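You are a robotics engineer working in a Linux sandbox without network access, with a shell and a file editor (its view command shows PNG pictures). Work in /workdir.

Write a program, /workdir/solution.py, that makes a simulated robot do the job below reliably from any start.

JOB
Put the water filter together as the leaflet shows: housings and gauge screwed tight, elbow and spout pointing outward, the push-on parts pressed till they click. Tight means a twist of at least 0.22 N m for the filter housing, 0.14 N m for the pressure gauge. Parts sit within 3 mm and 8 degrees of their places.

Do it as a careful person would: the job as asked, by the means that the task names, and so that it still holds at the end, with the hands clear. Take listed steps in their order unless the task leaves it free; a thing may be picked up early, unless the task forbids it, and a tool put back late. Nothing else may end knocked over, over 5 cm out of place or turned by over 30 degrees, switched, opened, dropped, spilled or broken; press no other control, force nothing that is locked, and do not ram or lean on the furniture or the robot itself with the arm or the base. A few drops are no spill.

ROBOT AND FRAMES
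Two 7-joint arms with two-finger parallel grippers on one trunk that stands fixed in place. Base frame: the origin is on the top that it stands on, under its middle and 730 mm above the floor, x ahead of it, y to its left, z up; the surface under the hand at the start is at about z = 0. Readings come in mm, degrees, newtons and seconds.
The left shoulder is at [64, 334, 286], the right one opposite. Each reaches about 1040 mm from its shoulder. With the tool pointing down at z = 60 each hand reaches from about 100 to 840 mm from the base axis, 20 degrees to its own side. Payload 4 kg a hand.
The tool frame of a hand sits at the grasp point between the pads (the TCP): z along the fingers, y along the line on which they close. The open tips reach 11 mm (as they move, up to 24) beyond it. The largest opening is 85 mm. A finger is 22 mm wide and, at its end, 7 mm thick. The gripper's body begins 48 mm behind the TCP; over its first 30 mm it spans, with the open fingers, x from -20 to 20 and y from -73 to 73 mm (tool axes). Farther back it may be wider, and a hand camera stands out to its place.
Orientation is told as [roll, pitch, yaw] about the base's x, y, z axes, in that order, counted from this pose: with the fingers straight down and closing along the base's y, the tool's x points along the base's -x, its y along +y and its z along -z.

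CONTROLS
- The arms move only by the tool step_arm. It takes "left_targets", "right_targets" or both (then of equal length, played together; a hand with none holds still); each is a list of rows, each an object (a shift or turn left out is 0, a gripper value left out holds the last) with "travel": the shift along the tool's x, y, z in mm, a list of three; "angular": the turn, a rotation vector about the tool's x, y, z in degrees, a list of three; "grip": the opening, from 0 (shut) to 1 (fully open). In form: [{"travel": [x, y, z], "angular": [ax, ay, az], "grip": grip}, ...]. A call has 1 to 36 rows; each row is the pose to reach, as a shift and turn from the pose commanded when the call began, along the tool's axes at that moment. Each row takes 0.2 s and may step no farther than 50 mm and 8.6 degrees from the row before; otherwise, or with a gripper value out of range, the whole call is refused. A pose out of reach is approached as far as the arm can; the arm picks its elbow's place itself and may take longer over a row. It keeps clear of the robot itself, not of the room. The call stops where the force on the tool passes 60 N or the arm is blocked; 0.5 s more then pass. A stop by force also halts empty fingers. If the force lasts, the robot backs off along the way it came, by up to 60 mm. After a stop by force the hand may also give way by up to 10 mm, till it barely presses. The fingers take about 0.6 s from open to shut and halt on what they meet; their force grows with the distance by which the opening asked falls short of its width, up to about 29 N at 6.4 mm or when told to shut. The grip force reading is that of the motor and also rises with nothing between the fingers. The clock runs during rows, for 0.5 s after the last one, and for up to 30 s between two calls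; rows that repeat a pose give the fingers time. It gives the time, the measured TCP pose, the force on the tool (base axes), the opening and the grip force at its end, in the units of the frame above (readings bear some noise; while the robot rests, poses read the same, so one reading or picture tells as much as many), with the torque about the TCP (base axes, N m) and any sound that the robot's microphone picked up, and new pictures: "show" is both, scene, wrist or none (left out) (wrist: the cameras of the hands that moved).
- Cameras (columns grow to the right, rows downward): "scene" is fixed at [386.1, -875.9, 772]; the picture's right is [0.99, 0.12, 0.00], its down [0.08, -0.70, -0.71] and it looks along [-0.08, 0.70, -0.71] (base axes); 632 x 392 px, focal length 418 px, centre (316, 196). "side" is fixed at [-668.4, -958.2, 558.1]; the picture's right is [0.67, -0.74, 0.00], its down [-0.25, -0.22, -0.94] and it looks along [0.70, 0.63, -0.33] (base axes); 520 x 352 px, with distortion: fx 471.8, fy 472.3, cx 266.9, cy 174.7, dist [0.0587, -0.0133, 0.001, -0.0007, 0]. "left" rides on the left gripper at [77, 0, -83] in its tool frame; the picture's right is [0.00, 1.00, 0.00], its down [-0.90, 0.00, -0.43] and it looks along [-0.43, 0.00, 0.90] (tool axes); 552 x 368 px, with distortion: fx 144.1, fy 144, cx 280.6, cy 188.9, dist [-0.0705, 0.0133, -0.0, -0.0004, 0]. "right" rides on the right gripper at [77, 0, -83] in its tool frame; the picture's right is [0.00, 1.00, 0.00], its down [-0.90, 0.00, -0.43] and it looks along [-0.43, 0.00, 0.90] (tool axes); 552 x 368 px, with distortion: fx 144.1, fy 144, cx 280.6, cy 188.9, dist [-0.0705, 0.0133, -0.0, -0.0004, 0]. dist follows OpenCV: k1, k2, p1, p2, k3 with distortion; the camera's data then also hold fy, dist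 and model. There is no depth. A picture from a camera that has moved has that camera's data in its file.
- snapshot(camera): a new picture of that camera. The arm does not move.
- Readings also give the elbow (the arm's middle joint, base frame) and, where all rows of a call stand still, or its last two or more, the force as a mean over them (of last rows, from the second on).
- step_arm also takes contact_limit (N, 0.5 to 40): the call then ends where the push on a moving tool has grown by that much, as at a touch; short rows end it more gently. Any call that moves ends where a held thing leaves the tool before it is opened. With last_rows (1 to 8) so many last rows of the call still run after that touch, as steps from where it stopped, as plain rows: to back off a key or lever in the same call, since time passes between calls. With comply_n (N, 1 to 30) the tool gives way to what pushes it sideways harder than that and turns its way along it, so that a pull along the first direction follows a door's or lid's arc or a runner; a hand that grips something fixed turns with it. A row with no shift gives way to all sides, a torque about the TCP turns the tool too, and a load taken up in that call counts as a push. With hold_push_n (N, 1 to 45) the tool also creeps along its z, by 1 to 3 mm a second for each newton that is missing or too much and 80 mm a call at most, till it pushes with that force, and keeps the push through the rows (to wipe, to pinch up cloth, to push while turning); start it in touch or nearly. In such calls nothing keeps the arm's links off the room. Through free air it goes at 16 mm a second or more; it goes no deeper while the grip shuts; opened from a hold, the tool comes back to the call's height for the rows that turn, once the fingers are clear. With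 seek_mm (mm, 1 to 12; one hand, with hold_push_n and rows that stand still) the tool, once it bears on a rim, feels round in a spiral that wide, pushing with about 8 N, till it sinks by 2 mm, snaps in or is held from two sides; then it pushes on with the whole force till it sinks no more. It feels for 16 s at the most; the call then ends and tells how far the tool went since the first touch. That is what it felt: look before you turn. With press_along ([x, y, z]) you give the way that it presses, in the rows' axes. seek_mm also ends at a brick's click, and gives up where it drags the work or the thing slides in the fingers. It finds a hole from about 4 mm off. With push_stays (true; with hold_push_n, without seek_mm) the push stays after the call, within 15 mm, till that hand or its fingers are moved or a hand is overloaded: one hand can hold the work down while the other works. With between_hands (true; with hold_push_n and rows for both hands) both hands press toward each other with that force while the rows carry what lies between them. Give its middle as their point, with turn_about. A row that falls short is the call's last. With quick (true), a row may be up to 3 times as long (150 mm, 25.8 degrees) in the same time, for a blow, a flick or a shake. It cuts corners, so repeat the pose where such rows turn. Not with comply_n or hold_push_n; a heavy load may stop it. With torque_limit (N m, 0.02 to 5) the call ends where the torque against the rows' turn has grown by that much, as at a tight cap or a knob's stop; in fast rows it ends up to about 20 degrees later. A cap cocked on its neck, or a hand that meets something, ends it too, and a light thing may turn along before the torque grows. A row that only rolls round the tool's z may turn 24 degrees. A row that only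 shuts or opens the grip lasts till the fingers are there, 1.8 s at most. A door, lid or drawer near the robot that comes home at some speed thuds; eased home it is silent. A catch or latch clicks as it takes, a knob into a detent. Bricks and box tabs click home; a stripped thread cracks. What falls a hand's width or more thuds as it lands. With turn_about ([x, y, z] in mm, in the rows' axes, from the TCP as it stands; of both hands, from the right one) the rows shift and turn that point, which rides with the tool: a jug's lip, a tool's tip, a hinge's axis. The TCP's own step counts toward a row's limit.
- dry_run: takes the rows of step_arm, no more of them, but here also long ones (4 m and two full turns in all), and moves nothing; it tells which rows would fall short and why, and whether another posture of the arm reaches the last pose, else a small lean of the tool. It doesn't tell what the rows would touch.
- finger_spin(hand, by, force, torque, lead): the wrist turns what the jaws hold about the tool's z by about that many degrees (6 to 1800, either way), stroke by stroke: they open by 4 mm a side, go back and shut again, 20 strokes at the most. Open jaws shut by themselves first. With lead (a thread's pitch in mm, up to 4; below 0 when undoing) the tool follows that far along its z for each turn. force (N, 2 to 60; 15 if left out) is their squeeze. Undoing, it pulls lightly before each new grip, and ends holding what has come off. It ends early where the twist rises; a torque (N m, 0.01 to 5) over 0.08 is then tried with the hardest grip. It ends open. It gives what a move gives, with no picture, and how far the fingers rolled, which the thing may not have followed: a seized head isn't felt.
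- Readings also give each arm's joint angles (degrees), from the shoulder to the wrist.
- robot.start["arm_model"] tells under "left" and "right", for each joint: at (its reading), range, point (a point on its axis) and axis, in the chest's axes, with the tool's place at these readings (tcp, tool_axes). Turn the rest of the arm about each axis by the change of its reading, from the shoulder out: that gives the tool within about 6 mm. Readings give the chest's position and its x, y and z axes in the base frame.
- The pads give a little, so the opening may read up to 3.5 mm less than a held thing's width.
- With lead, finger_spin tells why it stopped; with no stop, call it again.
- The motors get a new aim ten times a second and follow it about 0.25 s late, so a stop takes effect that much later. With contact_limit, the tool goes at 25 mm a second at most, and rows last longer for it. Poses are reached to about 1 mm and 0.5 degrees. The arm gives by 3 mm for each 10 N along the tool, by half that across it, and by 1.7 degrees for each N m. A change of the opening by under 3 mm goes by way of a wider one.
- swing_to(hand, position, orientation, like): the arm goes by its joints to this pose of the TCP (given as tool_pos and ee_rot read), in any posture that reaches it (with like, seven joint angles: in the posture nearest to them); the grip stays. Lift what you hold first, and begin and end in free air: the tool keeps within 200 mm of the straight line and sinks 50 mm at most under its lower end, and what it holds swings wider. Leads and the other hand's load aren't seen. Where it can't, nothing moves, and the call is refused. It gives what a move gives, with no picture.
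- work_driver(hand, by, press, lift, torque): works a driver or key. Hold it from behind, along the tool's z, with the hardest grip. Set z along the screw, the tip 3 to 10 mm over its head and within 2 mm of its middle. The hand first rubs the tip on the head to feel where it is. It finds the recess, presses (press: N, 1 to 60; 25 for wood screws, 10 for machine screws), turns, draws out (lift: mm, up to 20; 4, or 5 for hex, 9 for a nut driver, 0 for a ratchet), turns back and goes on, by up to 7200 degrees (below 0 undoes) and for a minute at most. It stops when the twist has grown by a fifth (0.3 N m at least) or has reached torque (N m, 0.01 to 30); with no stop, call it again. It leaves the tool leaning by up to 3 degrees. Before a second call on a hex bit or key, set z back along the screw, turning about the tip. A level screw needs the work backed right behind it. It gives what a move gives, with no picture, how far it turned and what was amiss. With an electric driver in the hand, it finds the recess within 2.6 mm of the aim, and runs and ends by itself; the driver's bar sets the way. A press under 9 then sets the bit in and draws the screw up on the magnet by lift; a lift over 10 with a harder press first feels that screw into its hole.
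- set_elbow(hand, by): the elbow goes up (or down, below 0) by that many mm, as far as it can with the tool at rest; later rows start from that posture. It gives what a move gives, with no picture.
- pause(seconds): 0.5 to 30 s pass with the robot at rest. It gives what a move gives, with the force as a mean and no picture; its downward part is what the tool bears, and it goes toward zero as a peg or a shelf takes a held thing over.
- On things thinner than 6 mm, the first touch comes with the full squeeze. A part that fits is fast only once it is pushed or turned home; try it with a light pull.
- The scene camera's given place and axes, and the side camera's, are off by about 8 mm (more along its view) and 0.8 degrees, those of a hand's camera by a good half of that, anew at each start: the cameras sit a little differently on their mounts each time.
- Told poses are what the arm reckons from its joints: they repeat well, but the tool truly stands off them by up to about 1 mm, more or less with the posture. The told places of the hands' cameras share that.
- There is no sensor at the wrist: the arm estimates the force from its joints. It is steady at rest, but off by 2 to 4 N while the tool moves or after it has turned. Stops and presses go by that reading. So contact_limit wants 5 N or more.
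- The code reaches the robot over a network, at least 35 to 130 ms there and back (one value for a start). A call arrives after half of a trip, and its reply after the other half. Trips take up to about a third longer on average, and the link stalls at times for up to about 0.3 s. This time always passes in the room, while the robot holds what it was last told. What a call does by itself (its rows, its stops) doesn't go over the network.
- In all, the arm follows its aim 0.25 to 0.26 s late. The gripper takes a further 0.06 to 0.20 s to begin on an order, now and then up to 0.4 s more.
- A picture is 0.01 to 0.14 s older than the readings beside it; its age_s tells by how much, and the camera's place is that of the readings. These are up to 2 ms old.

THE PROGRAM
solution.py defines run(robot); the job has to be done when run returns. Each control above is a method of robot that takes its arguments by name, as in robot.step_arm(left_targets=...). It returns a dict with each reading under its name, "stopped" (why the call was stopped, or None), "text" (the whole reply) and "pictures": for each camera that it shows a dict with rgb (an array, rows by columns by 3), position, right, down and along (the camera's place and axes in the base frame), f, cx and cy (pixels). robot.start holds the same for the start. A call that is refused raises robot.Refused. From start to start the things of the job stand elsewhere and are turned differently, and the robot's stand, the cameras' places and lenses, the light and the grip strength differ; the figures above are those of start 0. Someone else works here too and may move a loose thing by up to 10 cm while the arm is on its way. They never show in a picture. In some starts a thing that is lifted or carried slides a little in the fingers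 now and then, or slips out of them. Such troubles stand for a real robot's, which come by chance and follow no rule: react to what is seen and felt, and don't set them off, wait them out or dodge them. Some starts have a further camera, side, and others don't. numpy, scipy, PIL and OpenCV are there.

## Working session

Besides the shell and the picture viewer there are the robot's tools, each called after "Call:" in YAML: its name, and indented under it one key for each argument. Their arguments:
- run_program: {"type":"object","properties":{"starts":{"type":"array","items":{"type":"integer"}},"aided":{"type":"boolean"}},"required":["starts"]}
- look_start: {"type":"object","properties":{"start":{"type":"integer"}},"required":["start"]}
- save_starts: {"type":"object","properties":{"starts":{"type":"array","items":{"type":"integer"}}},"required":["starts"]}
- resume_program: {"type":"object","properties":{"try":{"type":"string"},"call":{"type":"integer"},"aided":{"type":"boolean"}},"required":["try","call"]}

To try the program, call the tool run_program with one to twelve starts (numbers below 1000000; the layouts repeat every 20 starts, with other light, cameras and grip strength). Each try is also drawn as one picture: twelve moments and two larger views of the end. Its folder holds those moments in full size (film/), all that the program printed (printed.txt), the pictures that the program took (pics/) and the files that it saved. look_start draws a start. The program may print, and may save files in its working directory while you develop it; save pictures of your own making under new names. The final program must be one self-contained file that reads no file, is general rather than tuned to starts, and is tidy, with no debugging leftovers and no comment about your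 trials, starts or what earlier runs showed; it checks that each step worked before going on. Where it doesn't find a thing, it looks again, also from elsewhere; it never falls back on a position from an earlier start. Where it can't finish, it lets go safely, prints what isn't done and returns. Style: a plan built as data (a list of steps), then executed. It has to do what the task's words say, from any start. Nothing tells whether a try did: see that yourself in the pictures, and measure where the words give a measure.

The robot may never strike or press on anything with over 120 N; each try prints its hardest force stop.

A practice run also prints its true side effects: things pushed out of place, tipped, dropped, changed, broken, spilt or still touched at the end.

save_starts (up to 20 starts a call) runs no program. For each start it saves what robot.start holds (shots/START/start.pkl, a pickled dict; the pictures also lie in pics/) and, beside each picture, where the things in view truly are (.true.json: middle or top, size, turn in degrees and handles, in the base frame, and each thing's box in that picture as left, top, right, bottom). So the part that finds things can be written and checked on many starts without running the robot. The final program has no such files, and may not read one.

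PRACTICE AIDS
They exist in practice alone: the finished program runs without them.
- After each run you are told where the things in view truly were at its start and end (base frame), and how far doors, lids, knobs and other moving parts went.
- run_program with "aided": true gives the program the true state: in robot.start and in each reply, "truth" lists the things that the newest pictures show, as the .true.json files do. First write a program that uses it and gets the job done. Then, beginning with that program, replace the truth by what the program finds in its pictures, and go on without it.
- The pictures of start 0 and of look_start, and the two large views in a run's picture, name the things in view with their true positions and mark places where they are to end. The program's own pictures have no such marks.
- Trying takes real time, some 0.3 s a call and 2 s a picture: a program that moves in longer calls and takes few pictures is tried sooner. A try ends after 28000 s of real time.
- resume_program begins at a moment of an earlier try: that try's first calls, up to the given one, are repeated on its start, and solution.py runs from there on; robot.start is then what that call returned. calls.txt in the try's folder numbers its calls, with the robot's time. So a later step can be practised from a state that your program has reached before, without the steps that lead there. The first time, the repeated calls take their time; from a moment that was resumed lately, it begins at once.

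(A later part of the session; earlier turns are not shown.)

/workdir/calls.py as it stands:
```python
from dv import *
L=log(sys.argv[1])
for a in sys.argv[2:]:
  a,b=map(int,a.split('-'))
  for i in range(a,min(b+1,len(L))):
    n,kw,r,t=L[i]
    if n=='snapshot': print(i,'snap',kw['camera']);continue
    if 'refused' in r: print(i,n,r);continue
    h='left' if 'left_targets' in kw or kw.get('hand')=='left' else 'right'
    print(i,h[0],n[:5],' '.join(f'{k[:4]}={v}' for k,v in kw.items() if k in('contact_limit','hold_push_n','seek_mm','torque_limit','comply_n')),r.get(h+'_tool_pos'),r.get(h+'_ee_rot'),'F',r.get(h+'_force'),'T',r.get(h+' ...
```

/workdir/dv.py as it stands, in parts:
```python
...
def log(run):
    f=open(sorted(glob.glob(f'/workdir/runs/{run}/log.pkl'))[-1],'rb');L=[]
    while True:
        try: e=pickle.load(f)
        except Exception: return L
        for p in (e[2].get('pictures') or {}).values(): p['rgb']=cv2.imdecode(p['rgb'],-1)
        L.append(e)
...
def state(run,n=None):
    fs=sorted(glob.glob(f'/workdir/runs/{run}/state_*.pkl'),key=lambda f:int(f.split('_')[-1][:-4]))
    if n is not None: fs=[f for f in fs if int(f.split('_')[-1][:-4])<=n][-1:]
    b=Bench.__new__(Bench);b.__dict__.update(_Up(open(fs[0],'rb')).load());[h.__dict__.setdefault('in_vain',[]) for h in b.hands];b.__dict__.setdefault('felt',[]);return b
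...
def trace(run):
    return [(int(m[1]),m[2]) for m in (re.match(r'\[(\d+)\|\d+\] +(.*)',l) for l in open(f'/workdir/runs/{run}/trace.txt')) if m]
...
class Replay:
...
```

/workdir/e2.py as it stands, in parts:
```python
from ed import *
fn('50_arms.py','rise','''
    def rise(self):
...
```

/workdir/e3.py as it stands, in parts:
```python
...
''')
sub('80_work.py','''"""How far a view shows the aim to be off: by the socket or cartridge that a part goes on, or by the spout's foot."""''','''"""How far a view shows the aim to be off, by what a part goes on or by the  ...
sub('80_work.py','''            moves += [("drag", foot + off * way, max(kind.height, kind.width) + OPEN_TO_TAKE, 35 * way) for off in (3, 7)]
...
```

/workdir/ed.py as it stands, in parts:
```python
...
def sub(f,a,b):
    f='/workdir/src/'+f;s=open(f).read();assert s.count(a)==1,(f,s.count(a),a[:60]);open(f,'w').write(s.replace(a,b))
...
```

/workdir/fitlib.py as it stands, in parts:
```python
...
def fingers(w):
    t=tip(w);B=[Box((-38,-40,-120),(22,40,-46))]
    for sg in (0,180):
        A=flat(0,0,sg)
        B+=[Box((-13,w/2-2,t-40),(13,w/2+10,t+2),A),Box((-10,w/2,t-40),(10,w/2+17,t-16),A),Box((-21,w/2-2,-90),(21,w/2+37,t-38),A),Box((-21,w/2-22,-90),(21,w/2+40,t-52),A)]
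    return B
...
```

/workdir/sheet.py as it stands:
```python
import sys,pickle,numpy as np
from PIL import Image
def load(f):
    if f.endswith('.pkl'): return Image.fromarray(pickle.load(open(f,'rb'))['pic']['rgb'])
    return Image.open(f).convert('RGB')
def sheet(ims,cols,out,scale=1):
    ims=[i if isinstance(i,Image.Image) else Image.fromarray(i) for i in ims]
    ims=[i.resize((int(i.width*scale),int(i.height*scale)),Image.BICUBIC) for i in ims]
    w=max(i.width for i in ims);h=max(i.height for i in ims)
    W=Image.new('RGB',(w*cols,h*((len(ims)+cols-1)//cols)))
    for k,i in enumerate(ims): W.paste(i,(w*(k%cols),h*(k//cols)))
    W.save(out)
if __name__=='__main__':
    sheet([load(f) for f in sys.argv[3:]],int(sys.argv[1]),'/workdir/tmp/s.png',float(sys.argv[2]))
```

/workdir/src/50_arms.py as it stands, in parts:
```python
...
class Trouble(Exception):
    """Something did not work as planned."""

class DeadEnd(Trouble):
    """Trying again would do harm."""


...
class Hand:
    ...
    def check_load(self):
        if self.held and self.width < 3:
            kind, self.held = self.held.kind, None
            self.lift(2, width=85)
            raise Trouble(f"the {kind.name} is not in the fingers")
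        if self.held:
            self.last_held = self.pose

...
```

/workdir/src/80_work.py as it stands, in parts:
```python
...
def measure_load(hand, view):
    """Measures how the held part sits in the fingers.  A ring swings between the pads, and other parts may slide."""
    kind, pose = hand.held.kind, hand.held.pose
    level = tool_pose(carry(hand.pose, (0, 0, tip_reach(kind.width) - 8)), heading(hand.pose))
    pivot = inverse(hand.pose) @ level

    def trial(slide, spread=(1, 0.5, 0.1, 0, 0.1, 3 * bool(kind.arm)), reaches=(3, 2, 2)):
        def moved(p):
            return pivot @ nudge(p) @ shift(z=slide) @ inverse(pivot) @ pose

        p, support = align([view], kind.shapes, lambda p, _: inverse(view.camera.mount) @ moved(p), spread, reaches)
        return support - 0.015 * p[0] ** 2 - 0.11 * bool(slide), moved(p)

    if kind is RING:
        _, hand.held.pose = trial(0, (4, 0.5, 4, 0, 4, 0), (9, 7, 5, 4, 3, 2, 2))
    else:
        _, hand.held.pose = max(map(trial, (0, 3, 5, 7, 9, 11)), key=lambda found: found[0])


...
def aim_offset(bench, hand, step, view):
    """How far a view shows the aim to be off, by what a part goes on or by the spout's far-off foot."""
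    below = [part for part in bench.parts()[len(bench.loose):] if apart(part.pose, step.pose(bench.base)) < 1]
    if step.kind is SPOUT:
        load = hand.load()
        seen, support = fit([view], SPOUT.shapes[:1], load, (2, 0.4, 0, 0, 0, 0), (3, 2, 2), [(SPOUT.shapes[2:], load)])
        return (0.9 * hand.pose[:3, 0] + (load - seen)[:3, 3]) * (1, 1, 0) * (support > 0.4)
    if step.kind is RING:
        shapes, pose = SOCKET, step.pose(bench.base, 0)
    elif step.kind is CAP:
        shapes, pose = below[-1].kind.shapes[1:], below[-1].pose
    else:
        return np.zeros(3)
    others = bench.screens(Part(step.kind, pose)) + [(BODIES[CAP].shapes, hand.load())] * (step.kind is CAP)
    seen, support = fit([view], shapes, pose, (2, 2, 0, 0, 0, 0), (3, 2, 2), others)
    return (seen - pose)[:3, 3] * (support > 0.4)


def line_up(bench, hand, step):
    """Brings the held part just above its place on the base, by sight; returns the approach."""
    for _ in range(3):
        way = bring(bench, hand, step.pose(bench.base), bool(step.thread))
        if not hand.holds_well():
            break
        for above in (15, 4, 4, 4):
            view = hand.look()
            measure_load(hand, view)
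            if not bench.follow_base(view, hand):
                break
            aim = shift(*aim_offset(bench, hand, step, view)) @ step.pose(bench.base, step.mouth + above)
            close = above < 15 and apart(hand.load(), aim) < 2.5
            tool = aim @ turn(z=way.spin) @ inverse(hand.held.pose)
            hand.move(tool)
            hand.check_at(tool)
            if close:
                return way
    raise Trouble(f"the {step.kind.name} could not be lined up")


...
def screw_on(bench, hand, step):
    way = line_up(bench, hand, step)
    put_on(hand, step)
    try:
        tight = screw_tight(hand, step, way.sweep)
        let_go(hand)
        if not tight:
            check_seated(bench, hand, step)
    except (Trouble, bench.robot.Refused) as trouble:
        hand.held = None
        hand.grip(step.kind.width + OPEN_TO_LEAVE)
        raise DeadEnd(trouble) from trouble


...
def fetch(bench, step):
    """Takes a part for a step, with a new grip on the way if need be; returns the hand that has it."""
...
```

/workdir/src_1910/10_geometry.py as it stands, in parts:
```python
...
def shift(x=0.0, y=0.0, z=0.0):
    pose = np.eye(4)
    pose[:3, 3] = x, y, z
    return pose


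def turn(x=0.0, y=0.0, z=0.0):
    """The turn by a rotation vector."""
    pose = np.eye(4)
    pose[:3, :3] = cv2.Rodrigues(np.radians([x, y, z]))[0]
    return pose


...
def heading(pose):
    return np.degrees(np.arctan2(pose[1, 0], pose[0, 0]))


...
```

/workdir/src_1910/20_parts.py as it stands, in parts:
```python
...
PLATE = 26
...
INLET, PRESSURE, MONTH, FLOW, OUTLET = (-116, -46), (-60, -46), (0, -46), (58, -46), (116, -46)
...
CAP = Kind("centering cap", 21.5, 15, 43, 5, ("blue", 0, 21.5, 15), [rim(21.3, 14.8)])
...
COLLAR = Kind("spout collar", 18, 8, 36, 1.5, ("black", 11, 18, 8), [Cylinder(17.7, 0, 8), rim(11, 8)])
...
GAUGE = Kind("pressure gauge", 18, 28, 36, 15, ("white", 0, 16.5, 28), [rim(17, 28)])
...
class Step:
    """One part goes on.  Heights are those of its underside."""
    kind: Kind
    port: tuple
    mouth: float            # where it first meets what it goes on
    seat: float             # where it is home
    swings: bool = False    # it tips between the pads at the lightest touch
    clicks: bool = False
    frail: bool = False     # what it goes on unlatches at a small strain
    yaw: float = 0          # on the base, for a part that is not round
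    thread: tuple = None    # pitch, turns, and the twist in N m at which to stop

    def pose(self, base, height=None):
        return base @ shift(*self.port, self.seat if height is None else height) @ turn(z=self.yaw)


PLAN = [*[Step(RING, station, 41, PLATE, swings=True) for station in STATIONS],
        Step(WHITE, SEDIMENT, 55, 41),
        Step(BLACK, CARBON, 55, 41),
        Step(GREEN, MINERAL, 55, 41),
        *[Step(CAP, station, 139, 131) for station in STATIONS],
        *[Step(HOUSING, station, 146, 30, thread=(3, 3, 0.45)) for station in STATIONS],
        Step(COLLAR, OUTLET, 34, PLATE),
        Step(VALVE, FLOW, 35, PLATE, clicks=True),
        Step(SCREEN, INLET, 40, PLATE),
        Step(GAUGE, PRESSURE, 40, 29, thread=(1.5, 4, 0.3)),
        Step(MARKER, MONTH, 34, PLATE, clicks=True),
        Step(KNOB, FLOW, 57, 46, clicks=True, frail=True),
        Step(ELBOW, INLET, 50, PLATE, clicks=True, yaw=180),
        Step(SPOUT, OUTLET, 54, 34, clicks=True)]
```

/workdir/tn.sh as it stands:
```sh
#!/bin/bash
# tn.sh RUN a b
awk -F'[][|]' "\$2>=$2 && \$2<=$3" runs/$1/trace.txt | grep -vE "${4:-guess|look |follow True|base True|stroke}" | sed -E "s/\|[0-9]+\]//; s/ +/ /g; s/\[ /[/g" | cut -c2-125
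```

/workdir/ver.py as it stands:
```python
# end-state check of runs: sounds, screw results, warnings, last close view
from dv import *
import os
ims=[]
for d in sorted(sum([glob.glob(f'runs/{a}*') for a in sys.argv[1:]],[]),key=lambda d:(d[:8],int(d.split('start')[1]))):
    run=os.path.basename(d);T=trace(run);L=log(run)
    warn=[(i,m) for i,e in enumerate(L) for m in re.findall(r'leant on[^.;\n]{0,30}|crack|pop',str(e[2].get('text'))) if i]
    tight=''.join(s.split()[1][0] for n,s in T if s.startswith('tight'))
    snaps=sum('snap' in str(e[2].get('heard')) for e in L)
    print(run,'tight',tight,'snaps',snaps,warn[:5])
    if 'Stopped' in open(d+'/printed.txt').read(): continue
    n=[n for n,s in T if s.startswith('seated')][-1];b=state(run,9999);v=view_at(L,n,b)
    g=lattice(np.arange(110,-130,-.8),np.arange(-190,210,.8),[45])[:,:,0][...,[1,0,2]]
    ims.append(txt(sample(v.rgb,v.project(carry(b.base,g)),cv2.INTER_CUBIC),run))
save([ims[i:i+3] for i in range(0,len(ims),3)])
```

```bash
cd /workdir && cp -r src src_2100 && cat > e4.py <<'E'
from ed import *
sub('20_parts.py','''    yaw: float = 0          # on the base, for a part that is not round
''','''    yaw: float = 0          # on the base, for a part that is not round
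    bias: float = 0         # how much nearer to the hand's camera it looks than it is
''')
sub('20_parts.py','Step(CAP, station, 139, 131)','Step(CAP, station, 139, 131, bias=-0.2)')
sub('20_parts.py','Step(COLLAR, OUTLET, 34, PLATE)','Step(COLLAR, OUTLET, 34, PLATE, bias=-0.6)')
sub('20_parts.py','Step(GAUGE, PRESSURE, 40, 29, thread','Step(GAUGE, PRESSURE, 40, 29, bias=-0.3, thread')
sub('20_parts.py','clicks=True, frail=True)','clicks=True, frail=True, bias=0.8)')
sub('20_parts.py','clicks=True, yaw=180)','clicks=True, yaw=180, bias=-0.6)')
sub('20_parts.py','54, 34, clicks=True)','54, 34, clicks=True, bias=0.9)')
sub('80_work.py','(0.9 * hand.pose[:3, 0] + (load - seen)[:3, 3]) * (1, 1, 0)','(load - seen)[:3, 3] * (1, 1, 0)')
sub('80_work.py','''            aim = shift(*aim_offset(bench, hand, step, view)) @ step.pose(bench.base, step.mouth + above)
''','''            bias = step.bias * (1 + max(hand.grasp.lean, 0) ** 2 / 600) * turn(z=heading(hand.pose))[:3, 0]
            aim = shift(*bias + aim_offset(bench, hand, step, view)) @ step.pose(bench.base, step.mouth + above)
''')
sub('80_work.py','''    else:
        _, hand.held.pose = max(map(trial''','''    elif kind is GAUGE:     # its double rim would pass for a slide
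        _, hand.held.pose = trial(0)
    else:
        _, hand.held.pose = max(map(trial''')
sub('50_arms.py','''class DeadEnd(Trouble):''','''class Dropped(Trouble):
    """A part has left the fingers."""


class DeadEnd(Trouble):''')
sub('50_arms.py','raise Trouble(f"the {kind.name} is not in the fingers")','raise Dropped(f"the {kind.name} is not in the fingers")')
sub('80_work.py','''    except (Trouble, bench.robot.Refused) as trouble:
        hand.held = None
''','''    except Dropped:
        raise
    except (Trouble, bench.robot.Refused) as trouble:
        hand.held = None
''')
E
python3 e4.py && ./build.sh "" && grep -n "def heading" -A3 src/10_geometry.py; sed -n 738,741p runs/037_start122/calls.txt | cut -c1-300; ls runs/037_start122/pics | tail -4; cat > t59.py <<'E'
from dv import *
# dry check of line_up / aim code on a logged knob step
run='037_start122';L=log(run);T=trace(run)
n=[n for n,s in T if s.startswith('STEP 17')][0];b=state(run,n)
r=Replay(L);r.n=n;b.robot=r
for h in b.hands: h.robot=r
try:
    h=fetch(b,PLAN[17]);print(r.n);line_up(b,h,PLAN[17]);print('ok',r.n,heading(h.pose),h.pose[:3,0])
except Replay.End: print('diverged',r.n)
E
python3 t59.py; awk 'length>120{print FILENAME": "FNR}' src/*.py
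```

```text
57:def heading(pose):
58-    return np.degrees(np.arctan2(pose[1, 0], pose[0, 0]))
59-
60-
738 1361.9 s step_arm
739 1363.7 s step_arm
740 1364.5 s step_arm
741 1365.4 s step_arm
867_left.json
867_left.png
873_left.json
873_left.png
726
ok 731 -158.5 [-0.93 -0.37 -0.07]
```

Call:
run_program:
  starts: [132,133,134,135,136,137,138,139,140,142,145,149]

```text
start 132: the program ran to its end; ended at 1124 s after 563 calls; force stops 0; side effects: none; picture: runs/038_start132/film.png
truly, at the start (base frame, mm): filter base middle [246.0, 484.0, 28.0], turned -89.0 degrees; sealing ring middle [229.0, 849.0, 19.0], turned 97.0 degrees; white cartridge middle [393.0, 522.0, 49.0], turned 11.0 degrees; centering cap middle [71.0, 559.0, 8.0], turned 119.0 degrees; sealing ring middle [239.0, 769.0, 19.0], turned 97.0 degrees; black cartridge middle [422.0, 838.0, 49.0], turned -92.0 degrees; centering cap middle [345.0, 757.0, 8.0], turned 35.0 degrees; sealing ring middle [249.0, 690.0, 19.0], turned 97.0 degrees; green cartridge middle [66.0, 849.0, 49.0], turned -61.0 degrees; centering cap middle [523.0, 518.0, 8.0], turned 157.0 degrees; inlet screen middle [102.0, 492.0, 12.0], turned -107.0 degrees; spout collar middle [350.0, 281.0, 4.0], turned -93.0 degrees; filter housing middle [340.0, 150.0, 62.0], turned -27.0 degrees; filter housing middle [498.0, 126.0, 62.0], turned 122.0 degrees; filter housing middle [348.0, 60.0, 62.0], turned -75.0 degrees; inlet elbow middle [414.0, 439.0, 20.0], turned 164.0 degrees
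truly, at the end (base frame, mm): filter base middle [364.0, 481.0, 28.0], turned -91.0 degrees; sealing ring middle [393.0, 397.0, 28.0], turned -13.0 degrees; white cartridge middle [394.0, 565.0, 90.0], turned 21.0 degrees; centering cap middle [392.0, 397.0, 139.0], turned 42.0 degrees; sealing ring middle [394.0, 481.0, 28.0], turned 106.0 degrees; black cartridge middle [393.0, 482.0, 90.0], turned -122.0 degrees; centering cap middle [393.0, 482.0, 139.0], turned 5.0 degrees; sealing ring middle [394.0, 566.0, 28.0], turned 96.0 degrees; green cartridge middle [393.0, 397.0, 90.0], turned -111.0 degrees; centering cap middle [394.0, 565.0, 139.0], turned 172.0 degrees; inlet screen middle [102.0, 492.0, 12.0], turned -107.0 degrees; spout collar middle [317.0, 366.0, 30.0], turned 36.0 degrees; filter housing middle [395.0, 566.0, 92.0], turned 128.0 degrees; filter housing middle [393.0, 396.0, 92.0], turned -83.0 degrees; filter housing middle [394.0, 481.0, 92.0], turned 84.0 degrees; inlet elbow middle [85.0, 710.0, 20.0], turned -60.0 degrees
REF 487 swing_to it found no way there; nothing moved
REF 489 swing_to it found no way there; nothing moved
REF 491 swing_to it found no way there; nothing moved
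REF 497 swing_to it found no way there; nothing moved
REF 499 swing_to it found no way there; nothing moved
REF 501 swing_to it found no way there; nothing moved
REF 507 swing_to it found no way there; nothing moved
REF 509 swing_to it found no way there; nothing moved
REF 511 swing_to it found no way there; nothing moved
REF 517 swing_to it found no way there; nothing moved
REF 519 swing_to it found no way there; nothing moved
REF 520 swing_to it found no way there; nothing moved
REF 526 swing_to it found no way there; nothing moved
REF 528 swing_to it found no way there; nothing moved
REF 530 swing_to it found no way there; nothing moved
REF 536 swing_to it found no way there; nothing moved
REF 538 swing_to it found no way there; nothing moved
REF 539 swing_to it found no way there; nothing moved
REF 545 swing_to it found no way there; nothing moved
REF 547 swing_to it found no way there; nothing moved
REF 549 swing_to it found no way there; nothing moved
REF 555 swing_to it found no way there; nothing moved
REF 557 swing_to it found no way there; nothing moved
REF 559 swing_to it found no way there; nothing moved
Stopped: the right hand did not get where it was sent. Not done: valve, inlet screen, pressure gauge, month marker, valve knob, inlet elbow, spout
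real 1883

start 133: the program ran to its end; ended at 1483 s after 779 calls; force stops 0; side effects: none; picture: runs/038_start133/film.png
truly, at the start (base frame, mm): filter base middle [334.0, 128.0, 28.0], turned 177.0 degrees; sealing ring middle [212.0, 446.0, 19.0], turned 90.0 degrees; white cartridge middle [340.0, 429.0, 49.0], turned 176.0 degrees; centering cap middle [397.0, 308.0, 8.0], turned -93.0 degrees; sealing ring middle [212.0, 366.0, 19.0], turned 90.0 degrees; black cartridge middle [105.0, 568.0, 49.0], turned -36.0 degrees; centering cap middle [406.0, 416.0, 8.0], turned -171.0 degrees; sealing ring middle [212.0, 286.0, 19.0], turned 90.0 degrees; green cartridge middle [108.0, 135.0, 49.0], turned -88.0 degrees; centering cap middle [336.0, 548.0, 8.0], turned -169.0 degrees; inlet screen middle [68.0, -78.0, 12.0], turned -32.0 degrees; spout collar middle [154.0, -377.0, 4.0], turned -161.0 degrees; filter housing middle [228.0, -46.0, 62.0], turned -62.0 degrees; filter housing middle [505.0, -334.0, 62.0], turned 129.0 degrees; filter housing middle [0.0, -119.0, 62.0], turned 12.0 degrees; inlet elbow middle [382.0, -34.0, 20.0], turned -84.0 degrees
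truly, at the end (base frame, mm): filter base middle [334.0, 128.0, 28.0], turned 177.0 degrees; sealing ring middle [417.0, 93.0, 28.0], turned -3.0 degrees; white cartridge middle [417.0, 93.0, 90.0], turned 123.0 degrees; centering cap middle [333.0, 98.0, 139.0], turned -106.0 degrees; sealing ring middle [247.0, 102.0, 28.0], turned -1.0 degrees; black cartridge middle [333.0, 98.0, 90.0], turned -160.0 degrees; centering cap middle [248.0, 103.0, 139.0], turned 62.0 degrees; sealing ring middle [332.0, 98.0, 28.0], turned -10.0 degrees; green cartridge middle [248.0, 102.0, 90.0], turned -162.0 degrees; centering cap middle [418.0, 94.0, 139.0], turned 114.0 degrees; inlet screen middle [452.0, 168.0, 38.0], turned -25.0 degrees; spout collar middle [221.0, 180.0, 30.0], turned 9.0 degrees; filter housing middle [332.0, 98.0, 92.0], turned -77.0 degrees; filter housing middle [417.0, 93.0, 92.0], turned -94.0 degrees; filter housing middle [247.0, 102.0, 92.0], turned 7.0 degrees; inlet elbow middle [461.0, 167.0, 46.0], turned 177.0 degrees
real 2262

start 134: the program ran to its end; ended at 1216 s after 723 calls; force stops 0; side effects: none; picture: runs/038_start134/film.png
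truly, at the start (base frame, mm): filter base middle [240.0, -464.0, 28.0], turned 91.0 degrees; sealing ring middle [193.0, -866.0, 19.0], turned -90.0 degrees; white cartridge middle [388.0, -555.0, 49.0], turned 104.0 degrees; centering cap middle [67.0, -685.0, 8.0], turned 124.0 degrees; sealing ring middle [193.0, -786.0, 19.0], turned -90.0 degrees; black cartridge middle [455.0, -806.0, 49.0], turned 91.0 degrees; centering cap middle [406.0, -708.0, 8.0], turned 100.0 degrees; sealing ring middle [193.0, -706.0, 19.0], turned -90.0 degrees; green cartridge middle [112.0, -755.0, 49.0], turned 171.0 degrees; centering cap middle [287.0, -962.0, 8.0], turned -122.0 degrees; inlet screen middle [253.0, -277.0, 12.0], turned -165.0 degrees; spout collar middle [154.0, -6.0, 4.0], turned -157.0 degrees; filter housing middle [416.0, -347.0, 62.0], turned -75.0 degrees; filter housing middle [112.0, -240.0, 62.0], turned -7.0 degrees; filter housing middle [205.0, -154.0, 62.0], turned 121.0 degrees; inlet elbow middle [100.0, -444.0, 20.0], turned -129.0 degrees
truly, at the end (base frame, mm): filter base middle [239.0, -464.0, 28.0], turned 90.0 degrees; sealing ring middle [209.0, -464.0, 28.0], turned -1.0 degrees; white cartridge middle [210.0, -549.0, 90.0], turned 73.0 degrees; centering cap middle [209.0, -379.0, 139.0], turned 136.0 degrees; sealing ring middle [209.0, -379.0, 28.0], turned 98.0 degrees; black cartridge middle [210.0, -464.0, 90.0], turned 101.0 degrees; centering cap middle [210.0, -464.0, 139.0], turned 110.0 degrees; sealing ring middle [210.0, -549.0, 28.0], turned -100.0 degrees; green cartridge middle [210.0, -379.0, 90.0], turned -149.0 degrees; centering cap middle [210.0, -550.0, 139.0], turned -113.0 degrees; inlet screen middle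 [286.0, -581.0, 38.0], turned 115.0 degrees; spout collar middle [285.0, -348.0, 30.0], turned -156.0 degrees; filter housing middle [209.0, -464.0, 92.0], turned -116.0 degrees; filter housing middle [209.0, -379.0, 92.0], turned -14.0 degrees; filter housing middle [209.0, -549.0, 92.0], turned 158.0 degrees; inlet elbow middle [286.0, -589.0, 46.0], turned 90.0 degrees
real 1949

start 135: the program ran to its end; ended at 1487 s after 840 calls; force stops 0; side effects: none; picture: runs/038_start135/film.png
truly, at the start (base frame, mm): filter base middle [213.0, 571.0, 28.0], turned -83.0 degrees; sealing ring middle [212.0, 946.0, 19.0], turned 90.0 degrees; white cartridge middle [444.0, 985.0, 49.0], turned 112.0 degrees; centering cap middle [308.0, 1022.0, 8.0], turned 4.0 degrees; sealing ring middle [212.0, 866.0, 19.0], turned 90.0 degrees; black cartridge middle [398.0, 790.0, 49.0], turned -128.0 degrees; centering cap middle [319.0, 783.0, 8.0], turned -54.0 degrees; sealing ring middle [212.0, 786.0, 19.0], turned 90.0 degrees; green cartridge middle [348.0, 697.0, 49.0], turned -178.0 degrees; centering cap middle [325.0, 897.0, 8.0], turned 142.0 degrees; inlet screen middle [441.0, 177.0, 12.0], turned 53.0 degrees; spout collar middle [398.0, 341.0, 4.0], turned 95.0 degrees; filter housing middle [363.0, 493.0, 62.0], turned -88.0 degrees; filter housing middle [498.0, 451.0, 62.0], turned 118.0 degrees; filter housing middle [288.0, 370.0, 62.0], turned -162.0 degrees; inlet elbow middle [207.0, 286.0, 20.0], turned 63.0 degrees
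truly, at the end (base frame, mm): filter base middle [305.0, 568.0, 28.0], turned -90.0 degrees; sealing ring middle [335.0, 484.0, 28.0], turned 112.0 degrees; white cartridge middle [335.0, 653.0, 90.0], turned 103.0 degrees; centering cap middle [335.0, 483.0, 139.0], turned -34.0 degrees; sealing ring middle [336.0, 568.0, 28.0], turned 100.0 degrees; black cartridge middle [335.0, 568.0, 90.0], turned -138.0 degrees; centering cap middle [334.0, 654.0, 139.0], turned -64.0 degrees; sealing ring middle [335.0, 652.0, 28.0], turned 90.0 degrees; green cartridge middle [335.0, 483.0, 90.0], turned 172.0 degrees; centering cap middle [335.0, 568.0, 139.0], turned 122.0 degrees; inlet screen middle [259.0, 684.0, 38.0], turned 94.0 degrees; spout collar middle [259.0, 452.0, 30.0], turned 76.0 degrees; filter housing middle [335.0, 568.0, 92.0], turned 3.0 degrees; filter housing middle [335.0, 483.0, 92.0], turned -126.0 degrees; filter housing middle [335.0, 653.0, 92.0], turned -33.0 degrees; inlet elbow middle [258.0, 693.0, 46.0], turned -90.0 degrees
REF 566 swing_to it found no way there; nothing moved
real 2554

start 136: the program ran to its end; ended at 1215 s after 710 calls; force stops 0; side effects: none; picture: runs/038_start136/film.png
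truly, at the start (base frame, mm): filter base middle [246.0, 644.0, 28.0], turned 3.0 degrees; sealing ring middle [205.0, 941.0, 19.0], turned 92.0 degrees; white cartridge middle [369.0, 1049.0, 49.0], turned 60.0 degrees; centering cap middle [330.0, 772.0, 8.0], turned 86.0 degrees; sealing ring middle [209.0, 861.0, 19.0], turned 92.0 degrees; black cartridge middle [295.0, 975.0, 49.0], turned -151.0 degrees; centering cap middle [450.0, 811.0, 8.0], turned -36.0 degrees; sealing ring middle [212.0, 781.0, 19.0], turned 92.0 degrees; green cartridge middle [339.0, 875.0, 49.0], turned -60.0 degrees; centering cap middle [443.0, 689.0, 8.0], turned 29.0 degrees; inlet screen middle [381.0, 536.0, 12.0], turned 73.0 degrees; spout collar middle [94.0, 216.0, 4.0], turned 105.0 degrees; filter housing middle [282.0, 468.0, 62.0], turned 164.0 degrees; filter housing middle [279.0, 338.0, 62.0], turned 54.0 degrees; filter housing middle [146.0, 424.0, 62.0], turned -60.0 degrees; inlet elbow middle [262.0, 239.0, 20.0], turned -61.0 degrees
truly, at the end (base frame, mm): filter base middle [246.0, 645.0, 28.0], turned 3.0 degrees; sealing ring middle [329.0, 679.0, 28.0], turned 157.0 degrees; white cartridge middle [159.0, 670.0, 90.0], turned 94.0 degrees; centering cap middle [159.0, 669.0, 139.0], turned 68.0 degrees; sealing ring middle [243.0, 674.0, 28.0], turned 96.0 degrees; black cartridge middle [244.0, 675.0, 90.0], turned -168.0 degrees; centering cap middle [328.0, 679.0, 139.0], turned -140.0 degrees; sealing ring middle [158.0, 670.0, 28.0], turned 105.0 degrees; green cartridge middle [328.0, 679.0, 90.0], turned -67.0 degrees; centering cap middle [244.0, 675.0, 139.0], turned 52.0 degrees; spout collar middle [364.0, 605.0, 30.0], turned 128.0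 degrees; filter housing middle [159.0, 670.0, 92.0], turned -42.0 degrees; filter housing middle [244.0, 675.0, 92.0], turned 105.0 degrees; filter housing middle [329.0, 679.0, 92.0], turned -68.0 degrees; inlet elbow middle [123.0, 592.0, 46.0], turned 2.0 degrees; pressure gauge middle [188.0, 595.0, 43.0], turned 150.0 degrees
real 1971

start 137: the program ran to its end; ended at 1723 s after 973 calls; force stops 0; side effects: none; picture: runs/038_start137/film.png
truly, at the start (base frame, mm): filter base middle [238.0, 265.0, 28.0], turned -87.0 degrees; sealing ring middle [216.0, 643.0, 19.0], turned 90.0 degrees; white cartridge middle [304.0, 575.0, 49.0], turned -161.0 degrees; centering cap middle [64.0, 439.0, 8.0], turned -72.0 degrees; sealing ring middle [216.0, 563.0, 19.0], turned 90.0 degrees; black cartridge middle [424.0, 420.0, 49.0], turned -69.0 degrees; centering cap middle [131.0, 546.0, 8.0], turned 162.0 degrees; sealing ring middle [215.0, 483.0, 19.0], turned 90.0 degrees; green cartridge middle [459.0, 300.0, 49.0], turned -108.0 degrees; centering cap middle [396.0, 642.0, 8.0], turned 123.0 degrees; inlet screen middle [362.0, -129.0, 12.0], turned -38.0 degrees; spout collar middle [188.0, -182.0, 4.0], turned -88.0 degrees; filter housing middle [137.0, -68.0, 62.0], turned 149.0 degrees; filter housing middle [515.0, 186.0, 62.0], turned 102.0 degrees; filter housing middle [324.0, 22.0, 62.0], turned 108.0 degrees; inlet elbow middle [408.0, 218.0, 20.0], turned -105.0 degrees
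truly, at the end (base frame, mm): filter base middle [281.0, 192.0, 28.0], turned -93.0 degrees; sealing ring middle [311.0, 190.0, 28.0], turned 57.0 degrees; white cartridge middle [316.0, 275.0, 90.0], turned 146.0 degrees; centering cap middle [307.0, 106.0, 139.0], turned 169.0 degrees; sealing ring middle [316.0, 275.0, 28.0], turned 4.0 degrees; black cartridge middle [312.0, 191.0, 90.0], turned -122.0 degrees; centering cap middle [316.0, 275.0, 139.0], turned 89.0 degrees; sealing ring middle [307.0, 106.0, 28.0], turned 28.0 degrees; green cartridge middle [307.0, 106.0, 90.0], turned -151.0 degrees; centering cap middle [312.0, 191.0, 139.0], turned 65.0 degrees; inlet screen middle [241.0, 311.0, 38.0], turned -81.0 degrees; spout collar middle [229.0, 78.0, 30.0], turned 171.0 degrees; filter housing middle [311.0, 191.0, 92.0], turned -148.0 degrees; filter housing middle [307.0, 106.0, 92.0], turned 91.0 degrees; filter housing middle [315.0, 275.0, 92.0], turned -113.0 degrees; inlet elbow middle [241.0, 319.0, 46.0], turned -93.0 degrees
real 2847

start 138: the program ran to its end; ended at 1419 s after 818 calls; force stops 0; side effects: none; picture: runs/038_start138/film.png
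truly, at the start (base frame, mm): filter base middle [243.0, 367.0, 28.0], turned -88.0 degrees; sealing ring middle [104.0, 713.0, 19.0], turned 89.0 degrees; white cartridge middle [411.0, 425.0, 49.0], turned 104.0 degrees; centering cap middle [321.0, 659.0, 8.0], turned 142.0 degrees; sealing ring middle [103.0, 633.0, 19.0], turned 89.0 degrees; black cartridge middle [339.0, 758.0, 49.0], turned -65.0 degrees; centering cap middle [393.0, 627.0, 8.0], turned -82.0 degrees; sealing ring middle [101.0, 553.0, 19.0], turned 89.0 degrees; green cartridge middle [274.0, 567.0, 49.0], turned -170.0 degrees; centering cap middle [276.0, 929.0, 8.0], turned -110.0 degrees; inlet screen middle [154.0, -1.0, 12.0], turned 26.0 degrees; spout collar middle [55.0, 166.0, 4.0], turned 14.0 degrees; filter housing middle [393.0, 279.0, 62.0], turned -56.0 degrees; filter housing middle [564.0, 210.0, 62.0], turned 56.0 degrees; filter housing middle [237.0, 26.0, 62.0], turned -141.0 degrees; inlet elbow middle [420.0, 362.0, 20.0], turned 96.0 degrees
truly, at the end (base frame, mm): filter base middle [405.0, 293.0, 28.0], turned -97.0 degrees; sealing ring middle [446.0, 374.0, 28.0], turned 3.0 degrees; white cartridge middle [445.0, 374.0, 90.0], turned 87.0 degrees; centering cap middle [445.0, 374.0, 139.0], turned 114.0 degrees; sealing ring middle [424.0, 206.0, 28.0], turned -118.0 degrees; black cartridge middle [435.0, 289.0, 90.0], turned -172.0 degrees; centering cap middle [424.0, 205.0, 139.0], turned -139.0 degrees; sealing ring middle [435.0, 289.0, 28.0], turned 90.0 degrees; green cartridge middle [424.0, 205.0, 90.0], turned 92.0 degrees; centering cap middle [435.0, 289.0, 139.0], turned 134.0 degrees; inlet screen middle [375.0, 414.0, 38.0], turned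 89.0 degrees; spout collar middle [346.0, 184.0, 30.0], turned -14.0 degrees; filter housing middle [435.0, 289.0, 92.0], turned -95.0 degrees; filter housing middle [424.0, 205.0, 92.0], turned 17.0 degrees; filter housing middle [446.0, 374.0, 92.0], turned 40.0 degrees; inlet elbow middle [375.0, 423.0, 46.0], turned -97.0 degrees
REF 536 swing_to it found no way there; nothing moved
real 2498

start 139: the program ran to its end; ended at 2477 s after 1140 calls; force stops 0; side effects: none; picture: runs/038_start139/film.png
truly, at the start (base frame, mm): filter base middle [255.0, 180.0, 28.0], turned -90.0 degrees; sealing ring middle [233.0, 540.0, 19.0], turned 87.0 degrees; white cartridge middle [318.0, 452.0, 49.0], turned -82.0 degrees; centering cap middle [44.0, 453.0, 8.0], turned -76.0 degrees; sealing ring middle [229.0, 460.0, 19.0], turned 87.0 degrees; black cartridge middle [270.0, 724.0, 49.0], turned -151.0 degrees; centering cap middle [387.0, 148.0, 8.0], turned -146.0 degrees; sealing ring middle [225.0, 380.0, 19.0], turned 87.0 degrees; green cartridge middle [25.0, 244.0, 49.0], turned 93.0 degrees; centering cap middle [433.0, 224.0, 8.0], turned -111.0 degrees; inlet screen middle [354.0, -100.0, 12.0], turned 104.0 degrees; spout collar middle [320.0, -17.0, 4.0], turned -130.0 degrees; filter housing middle [421.0, -21.0, 62.0], turned 82.0 degrees; filter housing middle [221.0, -179.0, 62.0], turned 62.0 degrees; filter housing middle [458.0, -273.0, 62.0], turned -113.0 degrees; inlet elbow middle [478.0, 153.0, 20.0], turned -28.0 degrees
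truly, at the end (base frame, mm): filter base middle [254.0, 163.0, 28.0], turned -94.0 degrees; sealing ring middle [289.0, 246.0, 28.0], turned 13.0 degrees; white cartridge middle [289.0, 246.0, 90.0], turned -136.0 degrees; centering cap middle [279.0, 78.0, 139.0], turned 158.0 degrees; sealing ring middle [284.0, 162.0, 28.0], turned 3.0 degrees; black cartridge middle [284.0, 162.0, 90.0], turned -4.0 degrees; centering cap middle [289.0, 246.0, 139.0], turned -140.0 degrees; sealing ring middle [279.0, 76.0, 28.0], turned 33.0 degrees; green cartridge middle [279.0, 77.0, 90.0], turned -81.0 degrees; centering cap middle [284.0, 162.0, 139.0], turned -124.0 degrees; inlet screen middle [216.0, 282.0, 38.0], turned 82.0 degrees; spout collar middle [201.0, 50.0, 30.0], turned 173.0 degrees; filter housing middle [289.0, 246.0, 92.0], turned -131.0 degrees; filter housing middle [279.0, 77.0, 92.0], turned 146.0 degrees; filter housing middle [284.0, 162.0, 92.0], turned 1.0 degrees; inlet elbow middle [216.0, 291.0, 46.0], turned -93.0 degrees
  swing 146  the held thing left the tool; the 
REF 249 swing_to it found no way there; nothing moved
real 3644

start 140: the program ran to its end; ended at 1514 s after 845 calls; force stops 0; side effects: none; picture: runs/038_start140/film.png
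truly, at the start (base frame, mm): filter base middle [283.0, -129.0, 28.0], turned -90.0 degrees; sealing ring middle [210.0, 235.0, 19.0], turned 89.0 degrees; white cartridge middle [369.0, 322.0, 49.0], turned 127.0 degrees; centering cap middle [125.0, 163.0, 8.0], turned 114.0 degrees; sealing ring middle [209.0, 155.0, 19.0], turned 89.0 degrees; black cartridge middle [385.0, 141.0, 49.0], turned 9.0 degrees; centering cap middle [294.0, 266.0, 8.0], turned -4.0 degrees; sealing ring middle [208.0, 75.0, 19.0], turned 89.0 degrees; green cartridge middle [360.0, 73.0, 49.0], turned -62.0 degrees; centering cap middle [289.0, 63.0, 8.0], turned 12.0 degrees; inlet screen middle [434.0, -252.0, 12.0], turned 129.0 degrees; spout collar middle [351.0, -431.0, 4.0], turned 11.0 degrees; filter housing middle [507.0, -293.0, 62.0], turned -7.0 degrees; filter housing middle [554.0, -407.0, 62.0], turned 14.0 degrees; filter housing middle [128.0, -529.0, 62.0], turned -110.0 degrees; inlet elbow middle [183.0, -391.0, 20.0], turned -178.0 degrees
truly, at the end (base frame, mm): filter base middle [278.0, -128.0, 28.0], turned -89.0 degrees; sealing ring middle [309.0, -212.0, 28.0], turned 61.0 degrees; white cartridge middle [307.0, -43.0, 90.0], turned 67.0 degrees; centering cap middle [308.0, -212.0, 139.0], turned 6.0 degrees; sealing ring middle [307.0, -127.0, 28.0], turned 110.0 degrees; black cartridge middle [308.0, -127.0, 90.0], turned -13.0 degrees; centering cap middle [307.0, -43.0, 139.0], turned -30.0 degrees; sealing ring middle [306.0, -43.0, 28.0], turned 91.0 degrees; green cartridge middle [309.0, -212.0, 90.0], turned -72.0 degrees; centering cap middle [308.0, -127.0, 139.0], turned -5.0 degrees; inlet screen middle [231.0, -12.0, 38.0],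 turned 140.0 degrees; spout collar middle [234.0, -245.0, 30.0], turned 99.0 degrees; filter housing middle [309.0, -213.0, 92.0], turned 123.0 degrees; filter housing middle [307.0, -43.0, 92.0], turned 134.0 degrees; filter housing middle [308.0, -128.0, 92.0], turned 20.0 degrees; inlet elbow middle [230.0, -3.0, 46.0], turned -89.0 degrees
real 2516

start 142: the program ran to its end; ended at 1456 s after 838 calls; force stops 0; side effects: none; picture: runs/038_start142/film.png
truly, at the start (base frame, mm): filter base middle [254.0, 132.0, 28.0], turned -88.0 degrees; sealing ring middle [227.0, 548.0, 19.0], turned 87.0 degrees; white cartridge middle [401.0, 236.0, 49.0], turned 94.0 degrees; centering cap middle [130.0, 406.0, 8.0], turned 131.0 degrees; sealing ring middle [222.0, 469.0, 19.0], turned 87.0 degrees; black cartridge middle [374.0, 483.0, 49.0], turned -86.0 degrees; centering cap middle [427.0, 322.0, 8.0], turned -2.0 degrees; sealing ring middle [217.0, 389.0, 19.0], turned 87.0 degrees; green cartridge middle [370.0, 404.0, 49.0], turned -8.0 degrees; centering cap middle [87.0, 596.0, 8.0], turned -68.0 degrees; inlet screen middle [131.0, 186.0, 12.0], turned 4.0 degrees; spout collar middle [165.0, -298.0, 4.0], turned 58.0 degrees; filter housing middle [85.0, -87.0, 62.0], turned 83.0 degrees; filter housing middle [324.0, -60.0, 62.0], turned -104.0 degrees; filter housing middle [346.0, -204.0, 62.0], turned -56.0 degrees; inlet elbow middle [490.0, 106.0, 20.0], turned 0.0 degrees
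truly, at the end (base frame, mm): filter base middle [255.0, 133.0, 28.0], turned -88.0 degrees; white cartridge middle [282.0, 219.0, 90.0], turned 86.0 degrees; sealing ring middle [285.0, 133.0, 28.0], turned 0.0 degrees; black cartridge middle [285.0, 134.0, 90.0], turned -164.0 degrees; centering cap middle [285.0, 135.0, 139.0], turned 0.0 degrees; sealing ring middle [287.0, 49.0, 28.0], turned 29.0 degrees; green cartridge middle [288.0, 50.0, 90.0], turned -66.0 degrees; centering cap middle [282.0, 219.0, 139.0], turned -175.0 degrees; spout collar middle [213.0, 15.0, 30.0], turned -61.0 degrees; filter housing middle [285.0, 134.0, 92.0], turned 122.0 degrees; filter housing middle [288.0, 49.0, 92.0], turned -42.0 degrees; filter housing middle [282.0, 219.0, 92.0], turned 86.0 degrees; inlet elbow middle [205.0, 257.0, 46.0], turned -88.0 degrees; pressure gauge middle [207.0, 191.0, 43.0], turned 63.0 degrees; month marker middle [209.0, 131.0, 33.0], turned 16.0 degrees; valve core middle [211.0, 73.0, 42.0], turned -178.0 degrees
REF 522 swing_to it found no way there; nothing moved
  swing 736  the held thing left the tool; the 
real 2269

start 145: the program ran to its end; ended at 2272 s after 1108 calls; force stops 0; side effects: none; picture: runs/038_start145/film.png
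truly, at the start (base frame, mm): filter base middle [255.0, 30.0, 28.0], turned -90.0 degrees; sealing ring middle [207.0, 444.0, 19.0], turned 88.0 degrees; white cartridge middle [96.0, 65.0, 49.0], turned 74.0 degrees; centering cap middle [16.0, 134.0, 8.0], turned -120.0 degrees; sealing ring middle [204.0, 364.0, 19.0], turned 88.0 degrees; black cartridge middle [353.0, 236.0, 49.0], turned 93.0 degrees; centering cap middle [444.0, 42.0, 8.0], turned 173.0 degrees; sealing ring middle [201.0, 285.0, 19.0], turned 88.0 degrees; green cartridge middle [447.0, -36.0, 49.0], turned -11.0 degrees; centering cap middle [316.0, 327.0, 8.0], turned 12.0 degrees; inlet screen middle [381.0, 153.0, 12.0], turned 8.0 degrees; spout collar middle [239.0, -175.0, 4.0], turned -156.0 degrees; filter housing middle [441.0, -114.0, 62.0], turned -10.0 degrees; filter housing middle [351.0, -308.0, 62.0], turned -85.0 degrees; filter housing middle [187.0, -296.0, 62.0], turned 105.0 degrees; inlet elbow middle [153.0, -156.0, 20.0], turned 143.0 degrees
truly, at the end (base frame, mm): filter base middle [255.0, 34.0, 28.0], turned -91.0 degrees; sealing ring middle [287.0, 118.0, 28.0], turned 7.0 degrees; white cartridge middle [286.0, 118.0, 90.0], turned 49.0 degrees; centering cap middle [76.0, 21.0, 8.0], turned 154.0 degrees; sealing ring middle [285.0, -51.0, 28.0], turned 25.0 degrees; black cartridge middle [285.0, 34.0, 90.0], turned 92.0 degrees; centering cap middle [285.0, 34.0, 139.0], turned 163.0 degrees; sealing ring middle [285.0, 34.0, 28.0], turned 179.0 degrees; green cartridge middle [199.0, -50.0, 44.0], turned -91.0 degrees; centering cap middle [286.0, 118.0, 139.0], turned -28.0 degrees; inlet screen middle [381.0, 153.0, 12.0], turned 8.0 degrees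; spout collar middle [208.0, -82.0, 30.0], turned -155.0 degrees; filter housing middle [284.0, -52.0, 92.0], turned -27.0 degrees; filter housing middle [286.0, 118.0, 92.0], turned 61.0 degrees; filter housing middle [285.0, 33.0, 92.0], turned -138.0 degrees; inlet elbow middle [153.0, -156.0, 20.0], turned 143.0 degrees
  swing 455  the held thing left the tool; the 
REF 483 swing_to it found no way there; nothing moved
Stopped: no spout collar was found. Not done: spout collar, valve, inlet screen, pressure gauge, month marker, valve knob, inlet elbow, spout
real 3291

start 149: the program ran to its end; ended at 1534 s after 884 calls; force stops 0; side effects: none; picture: runs/038_start149/film.png
truly, at the start (base frame, mm): filter base middle [231.0, 170.0, 28.0], turned -96.0 degrees; sealing ring middle [212.0, 546.0, 19.0], turned 90.0 degrees; white cartridge middle [416.0, 417.0, 49.0], turned 112.0 degrees; centering cap middle [368.0, 151.0, 8.0], turned -21.0 degrees; sealing ring middle [212.0, 466.0, 19.0], turned 90.0 degrees; black cartridge middle [296.0, 477.0, 49.0], turned -111.0 degrees; centering cap middle [394.0, 348.0, 8.0], turned -44.0 degrees; sealing ring middle [212.0, 386.0, 19.0], turned 90.0 degrees; green cartridge middle [380.0, 232.0, 49.0], turned 114.0 degrees; centering cap middle [133.0, 441.0, 8.0], turned 19.0 degrees; inlet screen middle [459.0, 272.0, 12.0], turned -80.0 degrees; spout collar middle [390.0, -148.0, 4.0], turned -133.0 degrees; filter housing middle [74.0, -153.0, 62.0], turned -152.0 degrees; filter housing middle [326.0, -52.0, 62.0], turned 122.0 degrees; filter housing middle [281.0, -308.0, 62.0], turned 67.0 degrees; inlet elbow middle [437.0, -39.0, 20.0], turned 174.0 degrees
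truly, at the end (base frame, mm): filter base middle [244.0, 157.0, 28.0], turned -98.0 degrees; white cartridge middle [285.0, 237.0, 90.0], turned 24.0 degrees; centering cap middle [274.0, 153.0, 139.0], turned -28.0 degrees; sealing ring middle [274.0, 153.0, 28.0], turned -8.0 degrees; black cartridge middle [274.0, 153.0, 90.0], turned 171.0 degrees; centering cap middle [285.0, 237.0, 139.0], turned -61.0 degrees; sealing ring middle [263.0, 68.0, 28.0], turned 43.0 degrees; green cartridge middle [263.0, 68.0, 90.0], turned 86.0 degrees; spout collar middle [184.0, 48.0, 30.0], turned -121.0 degrees; filter housing middle [263.0, 68.0, 92.0], turned -158.0 degrees; filter housing middle [285.0, 237.0, 92.0], turned -88.0 degrees; filter housing middle [274.0, 153.0, 92.0], turned 176.0 degrees; inlet elbow middle [215.0, 287.0, 46.0], turned -97.0 degrees; pressure gauge middle [206.0, 222.0, 43.0], turned 91.0 degrees; month marker middle [198.0, 163.0, 33.0], turned -120.0 degrees; flow knob middle [191.0, 105.0, 55.0], turned -1.0 degrees
REF 493 swing_to it found no way there; nothing moved
real 2485
```

```bash
cd /workdir; sed -i 's/warn\[:5\]/Counter(m for _,m in warn)/' ver.py; python3 ver.py 038; grep -c TROUBLE runs/038*/trace.txt | sed 's/.*start//; s/.trace.txt//' | tr '\n' ' '; echo; ./tn.sh 038_start132 470 505 | head; python3 calls.py 038_start132 484-492 | cut -c1-170; python3 - <<'E'
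from dv import *
L=log('038_start132')
for i in (486,487,488,489,490,491): print(i,{k:np.round(v) if k!='hand' else v for k,v in L[i][1].items()} if L[i][0]=='swing_to' else '')
E
./tn.sh 038_start145 440 2000 | grep -vE "press|load" | head -40
```

```text
038_start132 tight TTT snaps 0 Counter()
038_start133 tight TTTT snaps 5 Counter()
038_start134 tight TTTT snaps 6 Counter({'pop': 1})
038_start135 tight TTTT snaps 5 Counter()
038_start136 tight TTTT snaps 5 Counter()
038_start137 tight TTTT snaps 6 Counter({'pop': 1})
038_start138 tight TTTT snaps 5 Counter()
038_start139 tight TTTT snaps 7 Counter({'pop': 2})
038_start140 tight TTTT snaps 7 Counter({'pop': 2})
038_start142 tight TTTT snaps 5 Counter()
038_start145 tight TTT snaps 0 Counter()
038_start149 tight TTTT snaps 6 Counter({'pop': 1})
132:8 133:0 134:0 135:0 136:0 137:0 138:0 139:3 140:0 142:1 145:8 149:0 
472 press 7 [315.8 364.7 32.6] -> [316. 364.6 25.5] 
472 on [316. 364.6 25.5] []
473 press 3 [316. 364.6 25.5] -> [316. 364.6 25.6] 
476 seated [-0.7 0.5 0.8 0. 0. 0. ] sup 0.73 0.73 []
477 STEP 13 valve real 1640
477 CHOOSE 13 valve (38, 251, 16, 0) ('right', 'lean', 22, 'tw', 0, 'yaw', -180) via [370. 70. 0. 60.]
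484 follow False [0.9 -1.4 0. 14.6] sup 0.42 like 0.35
484 CHOOSE 13 valve (39, 249, 16, 0) ('right', 'lean', 22, 'tw', 0, 'yaw', -180) via [370. 70. 0. 60.]
486 follow False [-0.8 -1.3 0. -24.9] sup 0.50 like 0.52
486 CHOOSE 13 valve (38, 248, 16, 0) ('right', 'lean', 22, 'tw', 0, 'yaw', -90) via [370. 70. 0. 60.]
484 snap right
485 r swing  [35.3, 245.0, 217.8] [-0.2, -21.9, 52.4] F [0.9, -2.2, 0.4] T 0.38 w 85.2  
486 snap right
487 swing_to {'refused': 'it found no way there; nothing moved'}
488 r swing  [35.0, 76.7, 267.9] [0.1, -0.1, -95.1] F [1.7, 3.3, -1.1] T -0.42 w 85.2  
489 swing_to {'refused': 'it found no way there; nothing moved'}
490 r swing  [62.0, -33.7, 327.9] [-0.3, 0.0, -169.5] F [2.0, 5.0, -3.0] T -0.58 w 85.2  
491 swing_to {'refused': 'it found no way there; nothing moved'}
492 snap scene
486 
487 {'hand': 'right', 'position': array([ 41., 243., 218.]), 'orientation': array([  0., -22., 117.]), 'like': array([  86.,   28.,    0.,   91.,    0.,   42., -150.])}
488 {'hand': 'right', 'position': array([ 35.,  77., 268.]), 'orientation': array([  0.,   0., -95.]), 'like': array([94., 16.,  0., 95.,  0., 69., -9.])}
489 {'hand': 'right', 'position': array([ 41., 243., 218.]), 'orientation': array([  0., -22., 117.]), 'like': array([  86.,   28.,    0.,   91.,    0.,   42., -150.])}
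490 {'hand': 'right', 'position': array([ 61., -34., 328.]), 'orientation': array([   0.,    0., -170.]), 'like': array([ 90.,  -1.,   0., 104.,   0.,  77., -80.])}
491 {'hand': 'right', 'position': array([ 41., 243., 218.]), 'orientation': array([  0., -22., 117.]), 'like': array([  86.,   28.,    0.,   91.,    0.,   42., -150.])}
440 tight True []
442 STEP 11 filter housing real 1644
442 CHOOSE 11 filter housing (523, -68, 28, 90) ('left', 'lean', -78, 'tw', 0, 'yaw', -10) via [220. -310. 0. 0.]
456 TROUBLE the filter housing is not in the fingers
469 SEARCH filter housing 4 [('housing', 368, -68, 49, 110)]
472 STOCK 11 11 []
472 STEP 11 filter housing real 1765
472 CHOOSE 11 filter housing (368, -68, 49, 110) ('left', 'lean', -78, 'tw', 0, 'yaw', -350) via [220. -310. 0. 0.]
492 stood ('housing', 221, -310, 62, 0)
492 CHOOSE 11 filter housing (220, -310, 62, 0) ('right', 'lean', 8, 'tw', 0, 'yaw', -270) via None
517 peck 1 caught 65.4 found [-0.4 -0.1] []
519 on [284. -52.6 41.3] []
575 tight True []
577 STEP 12 spout collar real 2059
577 CHOOSE 12 spout collar (239, -175, 4, 0) ('left', 'lean', 8, 'tw', 0, 'yaw', -60) via None
709 peck 37 caught 36.3 found [1.4 -0.6] []
709 TROUBLE the spout collar does not go on
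717 stood ('collar', 429, -111, 8, 0)
721 STOCK 12 12 []
721 STEP 12 spout collar real 2390
721 CHOOSE 12 spout collar (430, -110, 4, 0) ('right', 'lean', -8, 'tw', 0, 'yaw', -280) via None
852 peck 37 caught 38.7 found [1.9 -0.3] []
852 TROUBLE the spout collar does not go on
861 stood ('collar', 419, -261, 11, 0)
866 STOCK 12 12 []
866 STEP 12 spout collar real 2725
866 CHOOSE 12 spout collar (420, -260, 4, 0) ('right', 'lean', -8, 'tw', 0, 'yaw', 0) via None
882 TROUBLE the right hand did not get where it was sent
891 stood ('collar', 421, -260, 0, 0)
896 STOCK 12 12 []
896 STEP 12 spout collar real 2788
896 CHOOSE 12 spout collar (420, -260, 4, 0) ('left', 'lean', 8, 'tw', 0, 'yaw', -320) via None
915 TROUBLE the left hand did not get where it was sent
923 stood ('collar', 431, -110, 5, 0)
927 STOCK 12 12 []
927 STEP 12 spout collar real 2850
927 CHOOSE 12 spout collar (430, -110, 4, 0) ('left', 'lean', -8, 'tw', 0, 'yaw', 0) via None
961 peck 6 caught 29.5 found [0.4 9.4] []
963 on [209.3 -77.6 22.4] []
971 TROUBLE the spout collar is not in the fingers
```

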